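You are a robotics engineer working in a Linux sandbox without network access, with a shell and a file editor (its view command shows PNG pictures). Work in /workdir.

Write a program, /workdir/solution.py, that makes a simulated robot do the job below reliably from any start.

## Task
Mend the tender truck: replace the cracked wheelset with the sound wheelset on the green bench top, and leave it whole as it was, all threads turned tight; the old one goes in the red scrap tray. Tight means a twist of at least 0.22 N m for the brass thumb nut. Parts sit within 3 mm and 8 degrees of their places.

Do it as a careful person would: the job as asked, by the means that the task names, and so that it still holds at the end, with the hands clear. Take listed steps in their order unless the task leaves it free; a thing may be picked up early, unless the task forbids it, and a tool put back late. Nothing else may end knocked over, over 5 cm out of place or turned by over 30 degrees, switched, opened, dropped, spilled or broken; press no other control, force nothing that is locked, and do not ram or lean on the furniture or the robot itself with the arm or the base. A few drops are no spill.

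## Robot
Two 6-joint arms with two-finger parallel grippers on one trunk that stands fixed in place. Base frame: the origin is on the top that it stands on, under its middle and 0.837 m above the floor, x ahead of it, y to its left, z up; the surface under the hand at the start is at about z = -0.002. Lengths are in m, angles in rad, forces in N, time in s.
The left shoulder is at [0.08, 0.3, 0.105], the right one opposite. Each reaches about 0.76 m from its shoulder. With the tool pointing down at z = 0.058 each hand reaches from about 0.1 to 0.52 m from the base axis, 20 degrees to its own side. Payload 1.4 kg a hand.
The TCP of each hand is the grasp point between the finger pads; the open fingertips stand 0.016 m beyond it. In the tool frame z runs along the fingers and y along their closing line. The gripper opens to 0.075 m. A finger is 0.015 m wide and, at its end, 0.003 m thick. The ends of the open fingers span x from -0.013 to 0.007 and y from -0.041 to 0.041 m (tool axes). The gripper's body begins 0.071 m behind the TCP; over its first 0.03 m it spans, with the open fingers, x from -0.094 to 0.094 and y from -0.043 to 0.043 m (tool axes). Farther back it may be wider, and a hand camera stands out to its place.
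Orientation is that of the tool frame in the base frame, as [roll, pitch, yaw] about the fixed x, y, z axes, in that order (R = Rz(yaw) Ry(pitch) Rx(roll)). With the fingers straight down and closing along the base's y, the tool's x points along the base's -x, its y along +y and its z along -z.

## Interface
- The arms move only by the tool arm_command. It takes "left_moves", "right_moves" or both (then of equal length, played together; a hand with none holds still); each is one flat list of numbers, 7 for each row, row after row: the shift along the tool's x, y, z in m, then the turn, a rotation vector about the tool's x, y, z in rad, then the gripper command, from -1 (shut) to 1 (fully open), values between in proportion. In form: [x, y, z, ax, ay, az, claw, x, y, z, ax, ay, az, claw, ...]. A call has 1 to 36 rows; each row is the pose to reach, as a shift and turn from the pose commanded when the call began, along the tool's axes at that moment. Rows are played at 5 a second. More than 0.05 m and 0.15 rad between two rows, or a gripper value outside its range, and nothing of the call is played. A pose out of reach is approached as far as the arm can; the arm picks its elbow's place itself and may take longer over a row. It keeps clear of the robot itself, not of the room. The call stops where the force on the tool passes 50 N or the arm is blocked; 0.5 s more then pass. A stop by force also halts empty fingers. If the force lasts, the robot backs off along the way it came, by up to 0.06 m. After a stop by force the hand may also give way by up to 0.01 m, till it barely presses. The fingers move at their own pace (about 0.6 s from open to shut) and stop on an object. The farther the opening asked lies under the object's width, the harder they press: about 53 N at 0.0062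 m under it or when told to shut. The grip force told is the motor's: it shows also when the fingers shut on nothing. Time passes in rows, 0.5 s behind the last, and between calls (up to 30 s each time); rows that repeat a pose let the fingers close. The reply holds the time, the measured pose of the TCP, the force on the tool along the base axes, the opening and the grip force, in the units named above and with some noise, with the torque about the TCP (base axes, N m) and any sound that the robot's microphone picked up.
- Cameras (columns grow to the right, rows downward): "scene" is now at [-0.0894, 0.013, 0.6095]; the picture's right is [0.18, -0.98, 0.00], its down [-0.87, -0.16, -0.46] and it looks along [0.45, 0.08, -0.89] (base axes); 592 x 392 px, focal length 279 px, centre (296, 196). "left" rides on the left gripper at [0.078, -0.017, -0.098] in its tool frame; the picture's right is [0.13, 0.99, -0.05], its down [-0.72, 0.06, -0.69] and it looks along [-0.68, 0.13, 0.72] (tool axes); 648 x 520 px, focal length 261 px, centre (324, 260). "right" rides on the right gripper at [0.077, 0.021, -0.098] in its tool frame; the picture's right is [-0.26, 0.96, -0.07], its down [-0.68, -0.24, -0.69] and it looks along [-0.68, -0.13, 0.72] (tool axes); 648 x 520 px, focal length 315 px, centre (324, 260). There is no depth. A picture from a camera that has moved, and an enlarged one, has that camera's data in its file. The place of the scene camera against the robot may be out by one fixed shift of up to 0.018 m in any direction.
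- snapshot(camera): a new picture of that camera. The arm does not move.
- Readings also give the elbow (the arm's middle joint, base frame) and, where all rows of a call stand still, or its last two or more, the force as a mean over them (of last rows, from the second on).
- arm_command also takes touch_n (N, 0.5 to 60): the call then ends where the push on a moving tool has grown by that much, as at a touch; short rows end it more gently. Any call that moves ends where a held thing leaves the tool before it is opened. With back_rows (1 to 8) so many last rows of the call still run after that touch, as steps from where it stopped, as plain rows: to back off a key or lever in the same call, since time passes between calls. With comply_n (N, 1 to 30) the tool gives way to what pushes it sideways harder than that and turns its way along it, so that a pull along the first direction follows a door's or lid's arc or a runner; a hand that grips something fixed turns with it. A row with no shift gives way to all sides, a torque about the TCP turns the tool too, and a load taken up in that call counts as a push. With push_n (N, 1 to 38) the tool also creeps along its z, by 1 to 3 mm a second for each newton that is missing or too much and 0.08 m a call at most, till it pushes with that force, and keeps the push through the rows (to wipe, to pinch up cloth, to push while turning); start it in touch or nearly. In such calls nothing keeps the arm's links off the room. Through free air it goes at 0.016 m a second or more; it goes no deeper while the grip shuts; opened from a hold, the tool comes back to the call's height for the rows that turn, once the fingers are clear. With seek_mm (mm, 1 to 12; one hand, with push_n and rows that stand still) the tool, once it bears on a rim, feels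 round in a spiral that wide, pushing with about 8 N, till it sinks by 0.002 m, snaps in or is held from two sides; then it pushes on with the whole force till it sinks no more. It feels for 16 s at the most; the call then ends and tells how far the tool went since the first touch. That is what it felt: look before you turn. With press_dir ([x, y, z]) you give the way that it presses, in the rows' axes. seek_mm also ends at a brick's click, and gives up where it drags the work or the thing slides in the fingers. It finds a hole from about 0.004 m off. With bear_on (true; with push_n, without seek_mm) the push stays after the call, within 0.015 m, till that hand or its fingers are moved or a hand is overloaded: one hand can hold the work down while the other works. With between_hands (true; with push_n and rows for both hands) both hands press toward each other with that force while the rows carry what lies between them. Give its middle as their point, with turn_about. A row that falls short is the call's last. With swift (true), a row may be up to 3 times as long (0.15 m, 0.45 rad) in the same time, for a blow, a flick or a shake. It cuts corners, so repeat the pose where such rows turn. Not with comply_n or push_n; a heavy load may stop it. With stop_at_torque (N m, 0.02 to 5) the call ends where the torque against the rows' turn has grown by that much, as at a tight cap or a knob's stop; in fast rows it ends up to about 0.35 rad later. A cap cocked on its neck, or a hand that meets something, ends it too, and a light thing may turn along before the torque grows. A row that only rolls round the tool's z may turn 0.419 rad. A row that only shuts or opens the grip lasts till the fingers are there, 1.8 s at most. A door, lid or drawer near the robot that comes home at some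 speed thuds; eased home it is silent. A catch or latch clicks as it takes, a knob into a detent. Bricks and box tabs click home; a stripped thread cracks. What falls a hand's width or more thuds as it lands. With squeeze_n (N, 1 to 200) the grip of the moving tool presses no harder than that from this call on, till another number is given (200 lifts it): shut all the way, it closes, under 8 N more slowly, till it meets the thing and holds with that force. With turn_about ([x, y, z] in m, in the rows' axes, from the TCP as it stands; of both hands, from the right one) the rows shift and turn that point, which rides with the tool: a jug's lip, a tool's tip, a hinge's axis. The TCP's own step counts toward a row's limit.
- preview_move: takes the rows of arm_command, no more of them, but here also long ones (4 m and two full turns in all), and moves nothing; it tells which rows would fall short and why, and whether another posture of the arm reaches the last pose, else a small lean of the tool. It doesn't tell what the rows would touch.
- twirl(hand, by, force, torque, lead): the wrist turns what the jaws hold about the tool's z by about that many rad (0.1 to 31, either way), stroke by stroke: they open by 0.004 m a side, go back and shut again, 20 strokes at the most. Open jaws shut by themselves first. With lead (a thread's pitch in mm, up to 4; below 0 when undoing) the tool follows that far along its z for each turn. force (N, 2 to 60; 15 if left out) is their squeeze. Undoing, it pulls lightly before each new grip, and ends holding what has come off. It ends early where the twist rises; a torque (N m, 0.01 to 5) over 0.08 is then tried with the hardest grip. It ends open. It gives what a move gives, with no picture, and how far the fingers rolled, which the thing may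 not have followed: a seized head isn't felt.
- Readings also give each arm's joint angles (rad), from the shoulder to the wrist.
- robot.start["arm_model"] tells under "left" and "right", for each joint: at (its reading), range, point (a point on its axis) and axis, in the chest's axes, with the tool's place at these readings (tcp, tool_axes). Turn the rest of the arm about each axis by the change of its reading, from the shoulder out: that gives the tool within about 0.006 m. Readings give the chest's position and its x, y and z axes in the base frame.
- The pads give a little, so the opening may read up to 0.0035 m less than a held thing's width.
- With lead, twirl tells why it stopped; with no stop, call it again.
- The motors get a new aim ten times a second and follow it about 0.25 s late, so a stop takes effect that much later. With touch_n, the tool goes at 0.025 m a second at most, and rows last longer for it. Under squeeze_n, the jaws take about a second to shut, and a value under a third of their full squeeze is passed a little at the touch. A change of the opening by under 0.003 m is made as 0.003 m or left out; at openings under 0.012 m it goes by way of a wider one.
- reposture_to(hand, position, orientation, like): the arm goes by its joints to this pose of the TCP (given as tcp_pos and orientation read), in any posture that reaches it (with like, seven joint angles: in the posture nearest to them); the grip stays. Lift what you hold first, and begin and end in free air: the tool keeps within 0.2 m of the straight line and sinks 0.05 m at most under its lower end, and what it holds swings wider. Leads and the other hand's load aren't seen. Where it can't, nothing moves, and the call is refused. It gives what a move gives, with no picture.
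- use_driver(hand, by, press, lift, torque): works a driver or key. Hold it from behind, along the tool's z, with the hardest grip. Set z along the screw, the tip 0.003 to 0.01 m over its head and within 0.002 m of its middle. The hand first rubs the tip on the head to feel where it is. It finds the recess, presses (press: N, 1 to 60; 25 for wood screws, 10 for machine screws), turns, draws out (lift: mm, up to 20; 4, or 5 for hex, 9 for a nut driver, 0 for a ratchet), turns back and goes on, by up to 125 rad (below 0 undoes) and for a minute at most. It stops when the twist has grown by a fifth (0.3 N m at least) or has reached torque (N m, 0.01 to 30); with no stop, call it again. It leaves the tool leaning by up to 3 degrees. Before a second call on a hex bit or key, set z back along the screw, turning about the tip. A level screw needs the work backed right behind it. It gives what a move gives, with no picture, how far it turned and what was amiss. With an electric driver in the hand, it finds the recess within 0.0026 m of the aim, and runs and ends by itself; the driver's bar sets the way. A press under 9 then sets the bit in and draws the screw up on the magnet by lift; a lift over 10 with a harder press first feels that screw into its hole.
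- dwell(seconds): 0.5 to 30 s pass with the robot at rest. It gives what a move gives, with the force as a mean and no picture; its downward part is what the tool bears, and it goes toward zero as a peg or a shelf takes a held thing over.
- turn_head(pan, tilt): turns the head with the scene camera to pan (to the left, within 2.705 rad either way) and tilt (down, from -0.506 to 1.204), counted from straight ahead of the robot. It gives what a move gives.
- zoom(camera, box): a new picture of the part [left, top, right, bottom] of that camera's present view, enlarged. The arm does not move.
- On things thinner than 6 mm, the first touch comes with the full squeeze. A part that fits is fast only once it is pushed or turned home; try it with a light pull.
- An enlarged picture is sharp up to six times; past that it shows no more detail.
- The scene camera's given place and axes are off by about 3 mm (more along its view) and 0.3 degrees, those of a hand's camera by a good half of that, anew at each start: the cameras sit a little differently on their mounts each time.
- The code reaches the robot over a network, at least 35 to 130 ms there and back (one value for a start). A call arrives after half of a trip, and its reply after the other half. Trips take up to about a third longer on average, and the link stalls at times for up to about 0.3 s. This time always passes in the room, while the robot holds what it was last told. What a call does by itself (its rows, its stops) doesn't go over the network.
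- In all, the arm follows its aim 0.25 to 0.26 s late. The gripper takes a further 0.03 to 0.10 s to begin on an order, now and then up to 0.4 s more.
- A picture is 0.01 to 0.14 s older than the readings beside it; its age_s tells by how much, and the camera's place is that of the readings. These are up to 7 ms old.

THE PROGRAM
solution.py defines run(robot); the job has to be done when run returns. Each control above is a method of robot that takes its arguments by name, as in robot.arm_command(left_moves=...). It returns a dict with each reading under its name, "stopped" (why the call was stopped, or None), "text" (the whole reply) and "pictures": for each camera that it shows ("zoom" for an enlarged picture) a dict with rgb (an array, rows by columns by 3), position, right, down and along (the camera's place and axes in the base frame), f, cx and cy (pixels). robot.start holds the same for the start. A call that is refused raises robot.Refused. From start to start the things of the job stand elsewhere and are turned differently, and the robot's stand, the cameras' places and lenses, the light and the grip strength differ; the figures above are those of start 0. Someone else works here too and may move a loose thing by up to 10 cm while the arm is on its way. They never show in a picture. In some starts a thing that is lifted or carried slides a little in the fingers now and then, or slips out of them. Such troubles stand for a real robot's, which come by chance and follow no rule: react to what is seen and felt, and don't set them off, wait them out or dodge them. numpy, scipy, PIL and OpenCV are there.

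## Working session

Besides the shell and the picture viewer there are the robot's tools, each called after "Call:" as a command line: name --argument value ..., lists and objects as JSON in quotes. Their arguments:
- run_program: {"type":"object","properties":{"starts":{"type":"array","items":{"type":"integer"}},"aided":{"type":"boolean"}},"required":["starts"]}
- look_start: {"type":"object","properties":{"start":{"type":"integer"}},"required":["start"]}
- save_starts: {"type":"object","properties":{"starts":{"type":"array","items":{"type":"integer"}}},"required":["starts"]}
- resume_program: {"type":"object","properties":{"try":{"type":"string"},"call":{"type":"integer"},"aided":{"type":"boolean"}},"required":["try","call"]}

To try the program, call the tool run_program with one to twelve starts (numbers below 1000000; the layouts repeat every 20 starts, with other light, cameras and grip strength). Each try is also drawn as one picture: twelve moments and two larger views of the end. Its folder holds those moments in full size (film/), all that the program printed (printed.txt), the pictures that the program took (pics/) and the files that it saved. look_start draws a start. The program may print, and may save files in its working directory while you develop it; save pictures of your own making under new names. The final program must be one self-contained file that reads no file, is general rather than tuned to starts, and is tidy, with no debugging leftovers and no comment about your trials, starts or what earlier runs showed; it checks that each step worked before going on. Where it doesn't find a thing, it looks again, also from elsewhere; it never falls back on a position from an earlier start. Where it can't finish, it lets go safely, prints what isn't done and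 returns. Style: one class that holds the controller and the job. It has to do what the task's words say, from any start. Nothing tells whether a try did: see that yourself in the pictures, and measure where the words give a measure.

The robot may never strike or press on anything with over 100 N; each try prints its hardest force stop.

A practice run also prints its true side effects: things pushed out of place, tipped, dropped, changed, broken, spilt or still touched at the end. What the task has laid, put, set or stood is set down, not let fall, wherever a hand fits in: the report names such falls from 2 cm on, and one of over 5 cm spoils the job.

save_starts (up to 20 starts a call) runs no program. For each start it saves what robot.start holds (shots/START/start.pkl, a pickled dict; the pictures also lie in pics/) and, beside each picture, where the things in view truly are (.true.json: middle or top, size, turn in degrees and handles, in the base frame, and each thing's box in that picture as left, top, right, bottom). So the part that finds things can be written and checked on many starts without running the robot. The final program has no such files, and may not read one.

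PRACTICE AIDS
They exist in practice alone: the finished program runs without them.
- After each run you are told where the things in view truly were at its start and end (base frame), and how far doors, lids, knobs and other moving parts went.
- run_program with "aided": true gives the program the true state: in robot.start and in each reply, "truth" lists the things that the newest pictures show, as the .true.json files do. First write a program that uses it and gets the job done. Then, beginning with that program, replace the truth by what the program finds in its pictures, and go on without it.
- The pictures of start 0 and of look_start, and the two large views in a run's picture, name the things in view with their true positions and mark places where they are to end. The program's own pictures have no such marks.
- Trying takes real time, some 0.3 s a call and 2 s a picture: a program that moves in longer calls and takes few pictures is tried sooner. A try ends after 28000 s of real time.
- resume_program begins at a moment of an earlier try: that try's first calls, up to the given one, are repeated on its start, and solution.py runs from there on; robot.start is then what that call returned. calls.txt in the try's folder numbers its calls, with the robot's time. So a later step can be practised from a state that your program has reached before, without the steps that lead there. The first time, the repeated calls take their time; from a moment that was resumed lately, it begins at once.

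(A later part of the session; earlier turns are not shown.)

View /tmp/a.png

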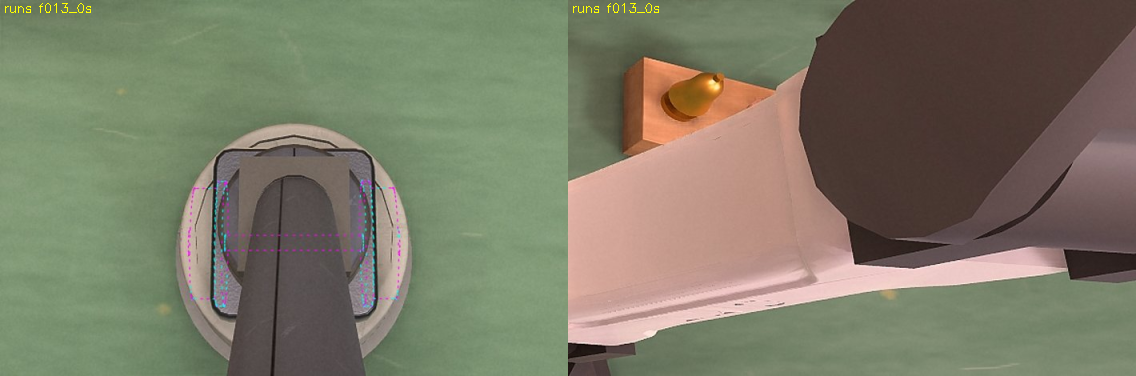

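```bash
cd /workdir; ls dev; wc -l dev/p*.py; ls runs | tail -20
```

```text
a.png
base0.py
base1.py
bench.pkl
bench.py
bench_make.py
build.py
cal.py
cal1.pkl
cal1.py
cal2.pkl
cal2.py
cal3.pkl
cal3.py
cal4.pkl
cal4.py
dbg.py
ed.py
fin0.py
fin1.py
kin.py
m0.png
m12.png
m18.png
m6.png
mont.py
o.sh
p1_geom.py
p1_more.py
p1_old.py
p1_shapes.py
p2_find.py
p2_vision.py
p3_motion.py
p4_job.py
p5_nut.py
replay.py
sm.py
sol.py
t1.py
t10.py
t2.py
t3.py
t4.py
t5.py
t6.py
t7.py
t8.py
t9.py
table.py
x1.py
x2.py
x3.py
x4.py
x5.py
x6.py
x7.py
x8.py
xa.py
  250 dev/p1_geom.py
  107 dev/p1_more.py
  185 dev/p1_old.py
   98 dev/p1_shapes.py
  166 dev/p2_find.py
  271 dev/p2_vision.py
  107 dev/p3_motion.py
  258 dev/p4_job.py
  132 dev/p5_nut.py
 1574 total
010_start1
011_start1
011_start2
011_start4
012_start1
013_start1
014_start1
015_start1
016_start0
016_start10
016_start11
016_start13
016_start2
016_start3
016_start4
016_start5
016_start6
016_start7
016_start8
016_start9
```

```bash
cd /workdir/dev; cat build.py ed.py; cat p1_geom.py p1_shapes.py p1_more.py
```

```text
import sys,os
os.chdir('/workdir/dev')
r=lambda f:open(f).read() if os.path.exists(f) else ''
s=r('p1_geom.py').replace('#SHAPES\n',r('p1_shapes.py'))+r('p1_more.py')+r('p2_vision.py')+r('p2_find.py')+r('p3_motion.py')+r('p4_job.py')+r('p5_nut.py')
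open('sol.py','w').write(s)
for f in sys.argv[1:]: s+='\n\n'+r(f)
open('../solution.py','w').write(s)
def sub(f,a,b):
    s=open(f).read();assert s.count(a)==1,(f,s.count(a),a);open(f,'w').write(s.replace(a,b))
def method(f,name,new,indent='    '):
    import re
    s=open(f).read();i=s.index('\n'+indent+'def %s('%name)+1
    m=re.compile(r'\n\n+ {0,%d}\S'%len(indent)).search(s,i);j=m.start()+1 if m else len(s)
    open(f,'w').write(s[:i]+new.strip('\n')+'\n'+s[j:] if new else s[:i]+s[j:].lstrip('\n'))
"""Mend the tender truck: swap its cracked wheelset for the sound one.

The parts are tracked by fitting edge models to the cameras' pictures. One Kalman filter holds
their poses, their common size, and the errors of the arms' readings and of the camera mounts.
"""
from itertools import product
from types import SimpleNamespace

import cv2
import numpy as np
from scipy.spatial import ConvexHull, cKDTree
from scipy.spatial.transform import Rotation

MM = 1e-3
DEG = np.pi / 180
UP = np.array([0.0, 0.0, 1.0])
HANDS = ("left", "right")
SIDES = (-1, 1)
FINGERTIP = 0.016
DEAD_BANDS = np.array([3.5, 8, -12, 11, 5, 5]) * 1e-3
STROKE = 2.4
CELL = 0.0025
BENCH_GRID = np.stack(np.meshgrid(np.arange(0, 0.6, CELL), np.arange(-0.6, 0.6, CELL), 0,
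                                  indexing="ij"), axis=-1)[:, :, 0]


# ---------------------------------------------------------------- poses (4 x 4 matrices)

def pose(shift=(0, 0, 0), turn=(0, 0, 0)):
    """The pose with this origin and this rotation vector or matrix."""
    result = np.eye(4)
    result[:3, :3] = turn if np.ndim(turn) == 2 else cv2.Rodrigues(np.array(turn, float))[0]
    result[:3, 3] = shift
    return result


def inverse(frame):
    return pose(-frame[:3, :3].T @ frame[:3, 3], frame[:3, :3].T)


def carry(frame, points):
    return np.asarray(points) @ frame[:3, :3].T + frame[:3, 3]


def turn_of(frame):
    return Rotation.from_matrix(frame[:3, :3]).as_rotvec()


def angle_between(first, second):
    return np.linalg.norm(turn_of(first @ inverse(second)))


def doubt(shift, turn):
    """Six standard deviations, from millimetres and degrees (one for all axes, or three)."""
    return np.r_[np.ones(3) * shift * MM, np.ones(3) * turn * DEG] + 1e-6


def raised(frame, height):
    return pose(height * UP) @ frame


def between(start, end, share):
    turn = pose(turn=share * turn_of(end @ inverse(start))) @ start
    return pose(start[:3, 3] + share * (end - start)[:3, 3], turn[:3, :3])


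def grip_pose(tips, heading, tilt=0.0):
    """The tool pose with the fingertips at a point, facing a heading and tilted forward."""
    upright = pose(tips, heading * UP) @ pose(turn=(0, np.pi - tilt, 0))
    return upright @ pose((0, 0, -FINGERTIP))


def heading_of(frame, axis=0):
    return np.arctan2(frame[1, axis], frame[0, axis])


def unit(vectors):
    return vectors / np.maximum(np.linalg.norm(vectors, axis=-1, keepdims=True), 1e-12)


# ---------------------------------------------------------------- shapes (convex solids, in mm)

def solid(corners=None, edges=(), drum=None):
    """A convex solid: its bounding planes, its edge samples and, if round, its axis and radius."""
    planes = [] if corners is None else [np.unique(ConvexHull(corners).equations.round(6), axis=0)]
    return SimpleNamespace(planes=planes, edges=np.vstack([np.zeros((0, 6)), *edges]),
                           drums=[drum] if drum else [])


def union(*solids):
    return SimpleNamespace(planes=[p for s in solids for p in s.planes],
                           edges=np.vstack([s.edges for s in solids]),
                           drums=[d for s in solids for d in s.drums])


def line(start, end):
    """Samples of a straight edge: each row is a point and the step to the next one."""
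    start, end = np.asarray(start, float), np.asarray(end, float)
    count = 1 + int(np.linalg.norm(end - start) / np.pi)
    step = (end - start) / count
    points = start + np.outer(np.arange(count) + 0.5, step)
    return np.hstack([points, np.tile(step, (count, 1))])


def spokes(axis, radius, count):
    first = unit(np.cross(axis, [0.6, 0.7, 0.3]))
    second = np.cross(unit(axis), first)
    angle = np.arange(count)[:, None] * 2 * np.pi / count
    return radius * (np.cos(angle) * first + np.sin(angle) * second)


def circle(middle, radius, axis=UP):
    rim = spokes(axis, radius, max(14, int(2 * radius)))
    return np.hstack([rim + middle, np.cross(unit(axis), rim) * 2 * np.pi / len(rim)])


def loop(corners):
    return [line(a, b) for a, b in zip(corners, np.roll(corners, 1, 0))]


def prism(polygon, axis, low, high):
    below, above = (np.insert(np.array(polygon, float), axis, level, 1) for level in (low, high))
    return solid(np.vstack([below, above]), [*loop(below), *loop(above), *map(line, below, above)])


def box(x0, x1, y0, y1, z0, z1):
    return prism([(x0, y0), (x1, y0), (x1, y1), (x0, y1)], 2, z0, z1)


def cylinder(start, end, radius):
    start, end = np.asarray(start, float), np.asarray(end, float)
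    rim = spokes(end - start, radius, 20)
    return solid(np.vstack([start + rim, end + rim]),
                 [circle(middle, radius, end - start) for middle in (start, end)],
                 (start, end, radius))


def bare(shape):
    """The shape without its edges: it only hides what lies behind it."""
    return SimpleNamespace(planes=shape.planes, edges=shape.edges[:0], drums=[])


def slab(x0, x1, y0, y1, z0, z1):
    """A box of which only the top face stands out."""
    top = loop([(x0, y0, z1), (x1, y0, z1), (x1, y1, z1), (x0, y1, z1)])
    return union(bare(box(x0, x1, y0, y1, z0, z1)), solid(edges=top))


def peg(x, radius, tip_radius, height):
    return union(cylinder((x, 0, 0), (x, 0, height - 1.8), radius),
                 solid(edges=[circle((x, 0, height), tip_radius)]))


def edges_seen_from(shape, eye):
    """The sharp edges of a shape and the outlines of its round solids."""
    edges = [shape.edges]
    for start, end, radius in shape.drums:
        axis = unit(end - start)
        out = eye - start - axis * ((eye - start) @ axis)
        cosine = radius / max(np.linalg.norm(out), 1e-9)
        if cosine < 1:
            for side in (-1, 1):
                spoke = cosine * unit(out) + side * np.sqrt(1 - cosine**2) * np.cross(axis, unit(out))
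                edges.append(line(start + radius * spoke, end + radius * spoke))
    return np.vstack(edges)


def hidden_by(shape, points, eye, margin):
    """Which points the shape, grown by the margin, hides from the eye."""
    hidden = np.zeros(len(points), bool)
    for planes in shape.planes:
        depth = points @ planes[:, :3].T + planes[:, 3] - margin
        rate = (eye - points) @ planes[:, :3].T
        crossing = -depth / np.where(np.abs(rate) < 1e-9, 1e-9, rate)
        enter = np.where(rate <= -1e-9, crossing, 0).max(1).clip(0)
        hidden |= enter < np.where(rate > -1e-9, crossing, 1).min(1).clip(None, 1)
    return hidden


#SHAPES

# ---------------------------------------------------------------- pictures

def camera_pose(picture):
    axes = np.c_[picture["right"], picture["down"], picture["along"]]
    return pose(picture["position"], Rotation.from_matrix(axes).as_matrix())


def project(picture, points):
    """Pixel indices of points that are given in the camera's axes."""
    centre = np.array([picture["cx"], picture["cy"]]) - 0.5
    return centre + picture["f"] * points[..., :2] / np.maximum(points[..., 2:], 1e-3)


def edge_peaks(image, pixels, normals, reach):
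    """Offsets and strengths of the colour steps along each normal."""
    offsets = np.arange(-reach - 2, reach + 3)
    grid = pixels[:, None] + offsets[:, None] * normals[:, None]
    along = (normals[:, ::-1] * [-1, 1])[:, None]
    profile = sum(cv2.remap(image, (grid + k * along).astype(np.float32), None, cv2.INTER_CUBIC,
                            borderMode=cv2.BORDER_REPLICATE) for k in (-1.2, 0, 1.2)) / 3
    slope = np.linalg.norm(profile[:, 2:] - profile[:, :-2], axis=2) / 2
    before, here, after = slope[:, :-2], slope[:, 1:-1], slope[:, 2:]
    peak = (here > before) & (here >= after)
    peak &= here > 0.35 * cv2.dilate(slope, np.ones((1, 7), np.uint8))[:, 1:-1]
    fraction = 0.5 * (after - before) / np.maximum(2 * here - before - after, 1e-6)
    return offsets[2:-2] + np.where(peak, fraction, 0), peak * here


def nearest_edges(image, pixels, normals, tolerance):
    """For each sample: the offset of its edge, the trust in it, and whether it is a close hit."""
    offsets, slopes = edge_peaks(image, pixels, normals, int(3 * tolerance + 1))
    trust = np.clip((slopes - 3) / 12, 0, 1) / (1 + (offsets / tolerance) ** 2) ** 2
    hit = np.clip((slopes - 2.5) / 4, 0, 1) * np.exp(-0.5 * (offsets / 0.9) ** 2)
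    best = np.arange(len(pixels)), trust.argmax(1)
    return offsets[best], trust[best], hit.max(1)


def unrivalled(pixels, normals, lengths, offsets):
    """Which of the found steps lie nearer to their own sample than to a parallel edge."""
    found = pixels + offsets[:, None] * normals
    rivals = cKDTree(pixels).query(found, k=list(range(1, min(6, len(pixels)) + 1)))[1]
    apart = found[:, None] - pixels[rivals]
    across = np.abs((apart * normals[rivals]).sum(2))
    beside = np.linalg.norm(apart, axis=2) < 0.6 * lengths[rivals] + across
    parallel = np.abs((normals[:, None] * normals[rivals]).sum(2)) > 0.9
    return ~(beside & parallel & (across < np.abs(offsets)[:, None] - 0.3)).any(1)


def edge_maps(image):
    """For each of eight directions, how far each pixel is from an edge that faces that way."""
    smooth = cv2.GaussianBlur(image, (0, 0), 0.8)
    gx, gy = (cv2.Sobel(smooth, cv2.CV_32F, *order) for order in ((1, 0), (0, 1)))
    edges = cv2.Canny(gx.astype(np.int16), gy.astype(np.int16), 22, 48, L2gradient=True) > 0
    facing = np.arctan2(2 * (gx * gy).sum(2), (gx * gx - gy * gy).sum(2))
    maps = []
    for k in range(8):
        alike = edges & (np.cos(facing - k * np.pi / 4) > np.cos(40 * DEG))
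        maps.append(cv2.distanceTransform((~alike).astype(np.uint8), cv2.DIST_L2, 3))
    return np.minimum(maps, 200)


def edge_support(maps, pixels, normals, weights, spread):
    """How well each of many placings of the same samples lies on edges."""
    direction = np.round(np.arctan2(normals[:, 1], normals[:, 0]) * 8 / np.pi).astype(int) % 8
    height, width = maps.shape[1:]
    column, row = np.moveaxis(np.int32(pixels + 0.5), -1, 0)
    inside = (column >= 0) & (column < width) & (row >= 0) & (row < height)
    distances = maps.take((direction * height + row) * width + column, mode="clip")
    return np.where(inside, np.exp(-0.5 * (distances / spread) ** 2), 0.25) @ weights / weights.sum()
# The kit's proportions; its true size is measured. The origin of the truck is the
# foot of the stud, with x along the truck. A wheelset's axle lies along its y.
KEEPER_THICKNESS, KEEPER_WIDTH = 9, 46
NUT_HEIGHT, NUT_WIDTH = 15, 26
STUD_HEIGHT, DOWEL_HEIGHT = 19.4, 6.6
PITCH = 1
AXLE_X, AXLE_Z = 54, -5.4
FLANGE_RADIUS, WHEEL_INSIDE, WHEEL_OUTSIDE = 24.8, 28.9, 42
JIG_DEPTH = 55.5
WHEELSETS = ("cracked", "sound", "spare")
ASSEMBLY = ("truck", "nut", "keeper", "cracked", "sound")

WHEELSET = union(
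    cylinder((0, -WHEEL_INSIDE, 0), (0, WHEEL_INSIDE, 0), 3),
    *[cylinder((0, side * inner, 0), (0, side * outer, 0), radius) for side in SIDES
      for inner, outer, radius in ((WHEEL_INSIDE, 31.9, FLANGE_RADIUS), (31.9, WHEEL_OUTSIDE, 22),
                                   (WHEEL_OUTSIDE, 43.9, 4.9))])
SHAPES = {
    "jig": union(
        box(-114.7, 114.7, -49.8, 49.8, 0, 7.3),
        *[box(end * 88.7, end * 99.7, -25.7, 25.7, 7.3, 19.1) for end in SIDES],
        *[box(end * 70.2, end * 87.8, side * 25.7, side * 36.7, 7.3, 17.1)
          for end in SIDES for side in SIDES]),
    "truck": union(
        box(-88, 88, -25, 25, -48.2, -40),
        slab(-26, 26, -17, 17, -40, 0),
        *[slab(-48.8, 48.8, side * 17, side * 25, -9, 0) for side in SIDES],
        *[slab(end * 59.2, end * 71, side * 17, side * 25, -9, 0) for end in SIDES for side in SIDES],
        *[bare(prism([(-87, -40), (87, -40), (75, -9), (-75, -9)], 1, side * 17, side * 25))
          for side in SIDES],
        *[solid(edges=loop([(-20, y, -32), (20, y, -32), (20, y, -10), (-20, y, -10)]))
          for y in (-25, 25)],
        peg(0, 3, 2, STUD_HEIGHT), peg(-20, 2.5, 1.4, DOWEL_HEIGHT), peg(20, 2.5, 1.4, DOWEL_HEIGHT)),
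    "keeper": union(
        box(-70, 70, -KEEPER_WIDTH / 2, KEEPER_WIDTH / 2, 0, KEEPER_THICKNESS),
        solid(edges=[circle((x, 0, KEEPER_THICKNESS), radius)
                     for x, radius in ((-20, 2.75), (0, 3.3), (20, 2.75))])),
    "nut": union(cylinder((0, 0, 3), (0, 0, NUT_HEIGHT), NUT_WIDTH / 2),
                 solid(edges=[circle((0, 0, z), 2.9) for z in (0, NUT_HEIGHT)])),
    **dict.fromkeys(WHEELSETS, WHEELSET),
}

# The robot's own parts: the plates that its arms stand on, and its grippers.
PLATES = solid(edges=[line((xa, side * ya, 0), (xb, side * yb, 0)) for side in SIDES
                      for xa, ya, xb, yb in ((102.5, 190, 102.5, 260), (17, 408.6, 70, 408.6),
                                             (16, 190, 16, 408), (17, 189.3, 102, 189.3))])


def gripper_shape(gap):
    """The gripper in the tool frame; its edges are the fingers' outline in the hand's camera."""
    tip = [(6, 0, 16), (-6, 0, 16), (6, 3, 16), (-6, 3, 16),
           (7, 0, -15), (-30, 0, -15), (7, 8, -15), (-30, 8, -15)]
    shank = [*tip[4:], (7, 0, -55), (7, 25, -55), (-60, 0, -55), (-60, 20, -55)]
    slide = [(x, y, z) for x in (-92, 7) for y in (0, 25) for z in (-55, -78)]
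    outline = [((5, 0, 15.5), (-4, 0, 15.5)), ((-9.3, 0, 12), (-32.9, 0, -20)),
               ((6.5, 3.1, 10), (6.5, 7.5, -14)), ((6.5, 9.5, -18), (6.5, 22.8, -50))]
    out = np.array([0, gap / MM / 2, 0])
    fingers = []
    for side in SIDES:
        fingers += [solid((piece + out) * [1, side, 1]) for piece in (tip, shank, slide)]
        fingers.append(solid(edges=[line(*(ends + out) * [1, side, 1]) for ends in outline]))
    reach = max(45, out[1] + 26)
    return union(*fingers, bare(box(-92, 2, -reach, reach, -100, -69)))


def gripper_underside(gap):
    """Points of the gripper, other than its fingertips, that come near to what lies below."""
    half = gap / MM / 2
    backs = [(-17 - 43 * k, side * (half + 20 * k), -55 * k)
             for k in np.linspace(0, 1, 7) for side in SIDES]
    slides = [(x, y, -55) for x in np.linspace(-94, 7, 9) for y in np.linspace(-1, 1, 9) * (half + 26)]
    camera = [(x, y, -80) for x in (60, 80, 105) for y in (-40, -20, 0, 20, 40)]
    return np.array(backs + slides + camera) * MM


# For each part: where the fingertips take it, its width there, the headings of the grip, how far
# it has to go straight up from its seat, the room it takes up, and how it lies on the bench.
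WHEELSET_HANDLING = SimpleNamespace(
    tips=[(0, side * 35.5, 11) for side in SIDES], width=13, headings=(0, 180), lift=12,
    spine=[(0, -32, 0), (0, 32, 0)], height=FLANGE_RADIUS, turns=range(0, 180, 6),
    play=doubt((2, 2, 2.5), (1, 0, 3)))
HANDLING = {
    "nut": SimpleNamespace(
        tips=[(0, 0, 3.5)], width=NUT_WIDTH, headings=range(0, 360, 30), lift=7,
        spine=[(0, 0, 0)], height=0, turns=[0], play=doubt((2, 2, 0.5), (0.3, 0.3, 0))),
    "keeper": SimpleNamespace(
        tips=[(0, 0, 2)], width=KEEPER_WIDTH, headings=(0, 180), lift=22,
        spine=[(-52, 0, 0), (0, 0, 0), (52, 0, 0)], height=0, turns=range(0, 180, 3),
        play=doubt((2, 2, 0.5), (0.3, 0.3, 2))),
    **dict.fromkeys(WHEELSETS, WHEELSET_HANDLING),
}

# How far a part may be off between two looks: in the fingers, where it was found, or in its seat.
HELD_PLAY, FOUND_PLAY = doubt(1, 1.5), doubt((3, 3, 4), 3)
SEAT_PLAY = {"truck": doubt((0.5, 0.7, 0.3), (0.4, 0.1, 0.3)),
             "nut": doubt((0.2, 0.2, 0.7), (0.3, 0.3, 0)), "keeper": doubt(0.2, (0.1, 0.1, 0.5)),
             **dict.fromkeys(WHEELSETS, doubt((0.3, 2, 0.3), (0.3, 0, 0.6)))}



def zoom_box(picture, middle, width):
    """The pixel box of this width in metres round a point in the camera's axes, if it is smaller."""
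    whole = np.array(picture["rgb"].shape[1::-1])
    share = max(picture["f"] * width / max(middle[2], 0.01) / whole[0], 1 / 6)
    if share > 0.9:
        return None
    corner = np.clip(project(picture, middle) - share * whole / 2, 0, (1 - share) * whole)
    return [int(value) for value in (*corner, *(corner + share * whole))]


def colour_masks(rgb):
    """Which pixels are of the green bench, of something red, and of wood or brass."""
    red, green, blue = np.moveaxis(cv2.GaussianBlur(rgb.astype(np.float32), (0, 0), 0.8) + 4, 2, 0)
    scarlet = (red > 1.8 * green) & (blue > 0.65 * green) & (red > 1.5 * blue)
    return SimpleNamespace(green=(green > 1.08 * red) & (green > 0.97 * blue), red=scarlet,
                           warm=(red > 0.97 * green) & (red > 1.1 * blue))


def room_within(mask):
    """How far each cell of the bench grid is from the mask's border, specks aside."""
    mask = cv2.morphologyEx(np.uint8(mask), cv2.MORPH_CLOSE, np.ones((5, 5), np.uint8))
    return CELL * cv2.distanceTransform(mask, cv2.DIST_L2, 3)


def grid_cells(points):
    """The indices of these points in the bench grid."""
    cells = np.round((points - BENCH_GRID[0, 0])[..., :2] / CELL).astype(int)
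    return tuple(np.moveaxis(cells.clip(0, np.array(BENCH_GRID.shape[:2]) - 1), -1, 0))


def disc(radius):
    return cv2.getStructuringElement(cv2.MORPH_ELLIPSE, (1 + 2 * round(radius / CELL),) * 2)


def matrix_root(cov):
    values, vectors = np.linalg.eigh(cov)
    return vectors * np.sqrt(values.clip(0))


# ---------------------------------------------------------------- the arms' joints

def joint_chain(model, chest):
    used = np.linalg.norm(model["axis"], axis=1) > 0.5
    axes = Rotation.from_matrix(np.transpose(model["tool_axes"])).as_matrix()
    return SimpleNamespace(used=used, rest=np.array(model["at"])[used],
                           limits=np.array(model["range"])[used],
                           points=np.add(model["point"], chest)[used],
                           axes=unit(np.array(model["axis"])[used]),
                           tool=pose(np.add(model["tcp"], chest), axes))


def forward(chain, angles):
    """The tool's pose and the joints' points and axes at these angles."""
    frame, points, axes = pose(), [], []
    for point, axis, angle in zip(chain.points, chain.axes, angles - chain.rest):
        points.append(carry(frame, point))
        axes.append(frame[:3, :3] @ axis)
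        turn = pose(turn=axis * angle)
        turn[:3, 3] = point - turn[:3, :3] @ point
        frame = frame @ turn
    return frame @ chain.tool, np.array(points), np.array(axes)


def joint_angles(chain, target, margin=0.035):
    """The angles that reach a pose this far within the joints' limits, or None."""
    angles = chain.rest.copy()
    out = target[:3, 3] - chain.points[0]
    bearing = np.arctan2(out[1], out[0])
    heading = np.arctan2(-target[0, 1], target[1, 1]) - bearing
    angles[0] = bearing * chain.axes[0, 2]
    angles[-1] = np.arctan2(np.sin(heading), np.cos(heading)) * chain.axes[-1, 2]
    for _ in range(15):
        angles = np.clip(angles, chain.limits[:, 0] + margin, chain.limits[:, 1] - margin)
        tool, points, axes = forward(chain, angles)
        error = np.r_[target[:3, 3] - tool[:3, 3], 0.3 * turn_of(target @ inverse(tool))]
        if np.linalg.norm(error) < 0.3 * MM:
            return angles
        rates = np.hstack([np.cross(axes, tool[:3, 3] - points), 0.3 * axes])
        step = rates @ np.linalg.solve(rates.T @ rates + 1e-5 * np.eye(6), error)
        angles = angles + step * min(1, 0.5 / np.abs(step).max())
    return None


def strain(chain, targets):
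    """A rough cost of these poses for an arm; infinite where they are plainly out of its reach."""
    x, y, _ = np.moveaxis(targets[..., :3, 3] - chain.points[0], -1, 0)
    reach = np.hypot(x, y)
    roll = np.abs(np.angle((targets[..., 1, 1] - 1j * targets[..., 0, 1]) / (x + 1j * y)))
    cost = (roll / 1.5) ** 4 + ((reach - 0.31) / 0.15) ** 2
    return np.where((roll < 2.3) & (reach > 0.12) & (reach < 0.66), cost, np.inf)


def claw_for(gap):
    return min(gap / 0.0375 - 1, 1)


def arm_shape(arm, angles):
    """The arm's links and its camera bracket in the base frame."""
    tool, joints, _ = forward(arm.chain, np.array(angles)[arm.chain.used])
    palm, root = carry(tool, [(-0.044, 0, -0.09), (-0.02, 0, -0.125)])
    lens, back = carry(tool @ arm.mount, [(0, 0, 0.005), (0, 0, -0.035)])
    links = [(joints[1], joints[2], 45), (joints[2], joints[3], 50), (joints[3], joints[4], 50),
             (joints[5], joints[3], 50), (palm, joints[5], 34), (root, back, 12), (lens, back, 20)]
    return union(*[solid(np.vstack([end / MM + spokes(b - a, radius, 8) for end in (a, b)]))
                   for a, b, radius in links])
```

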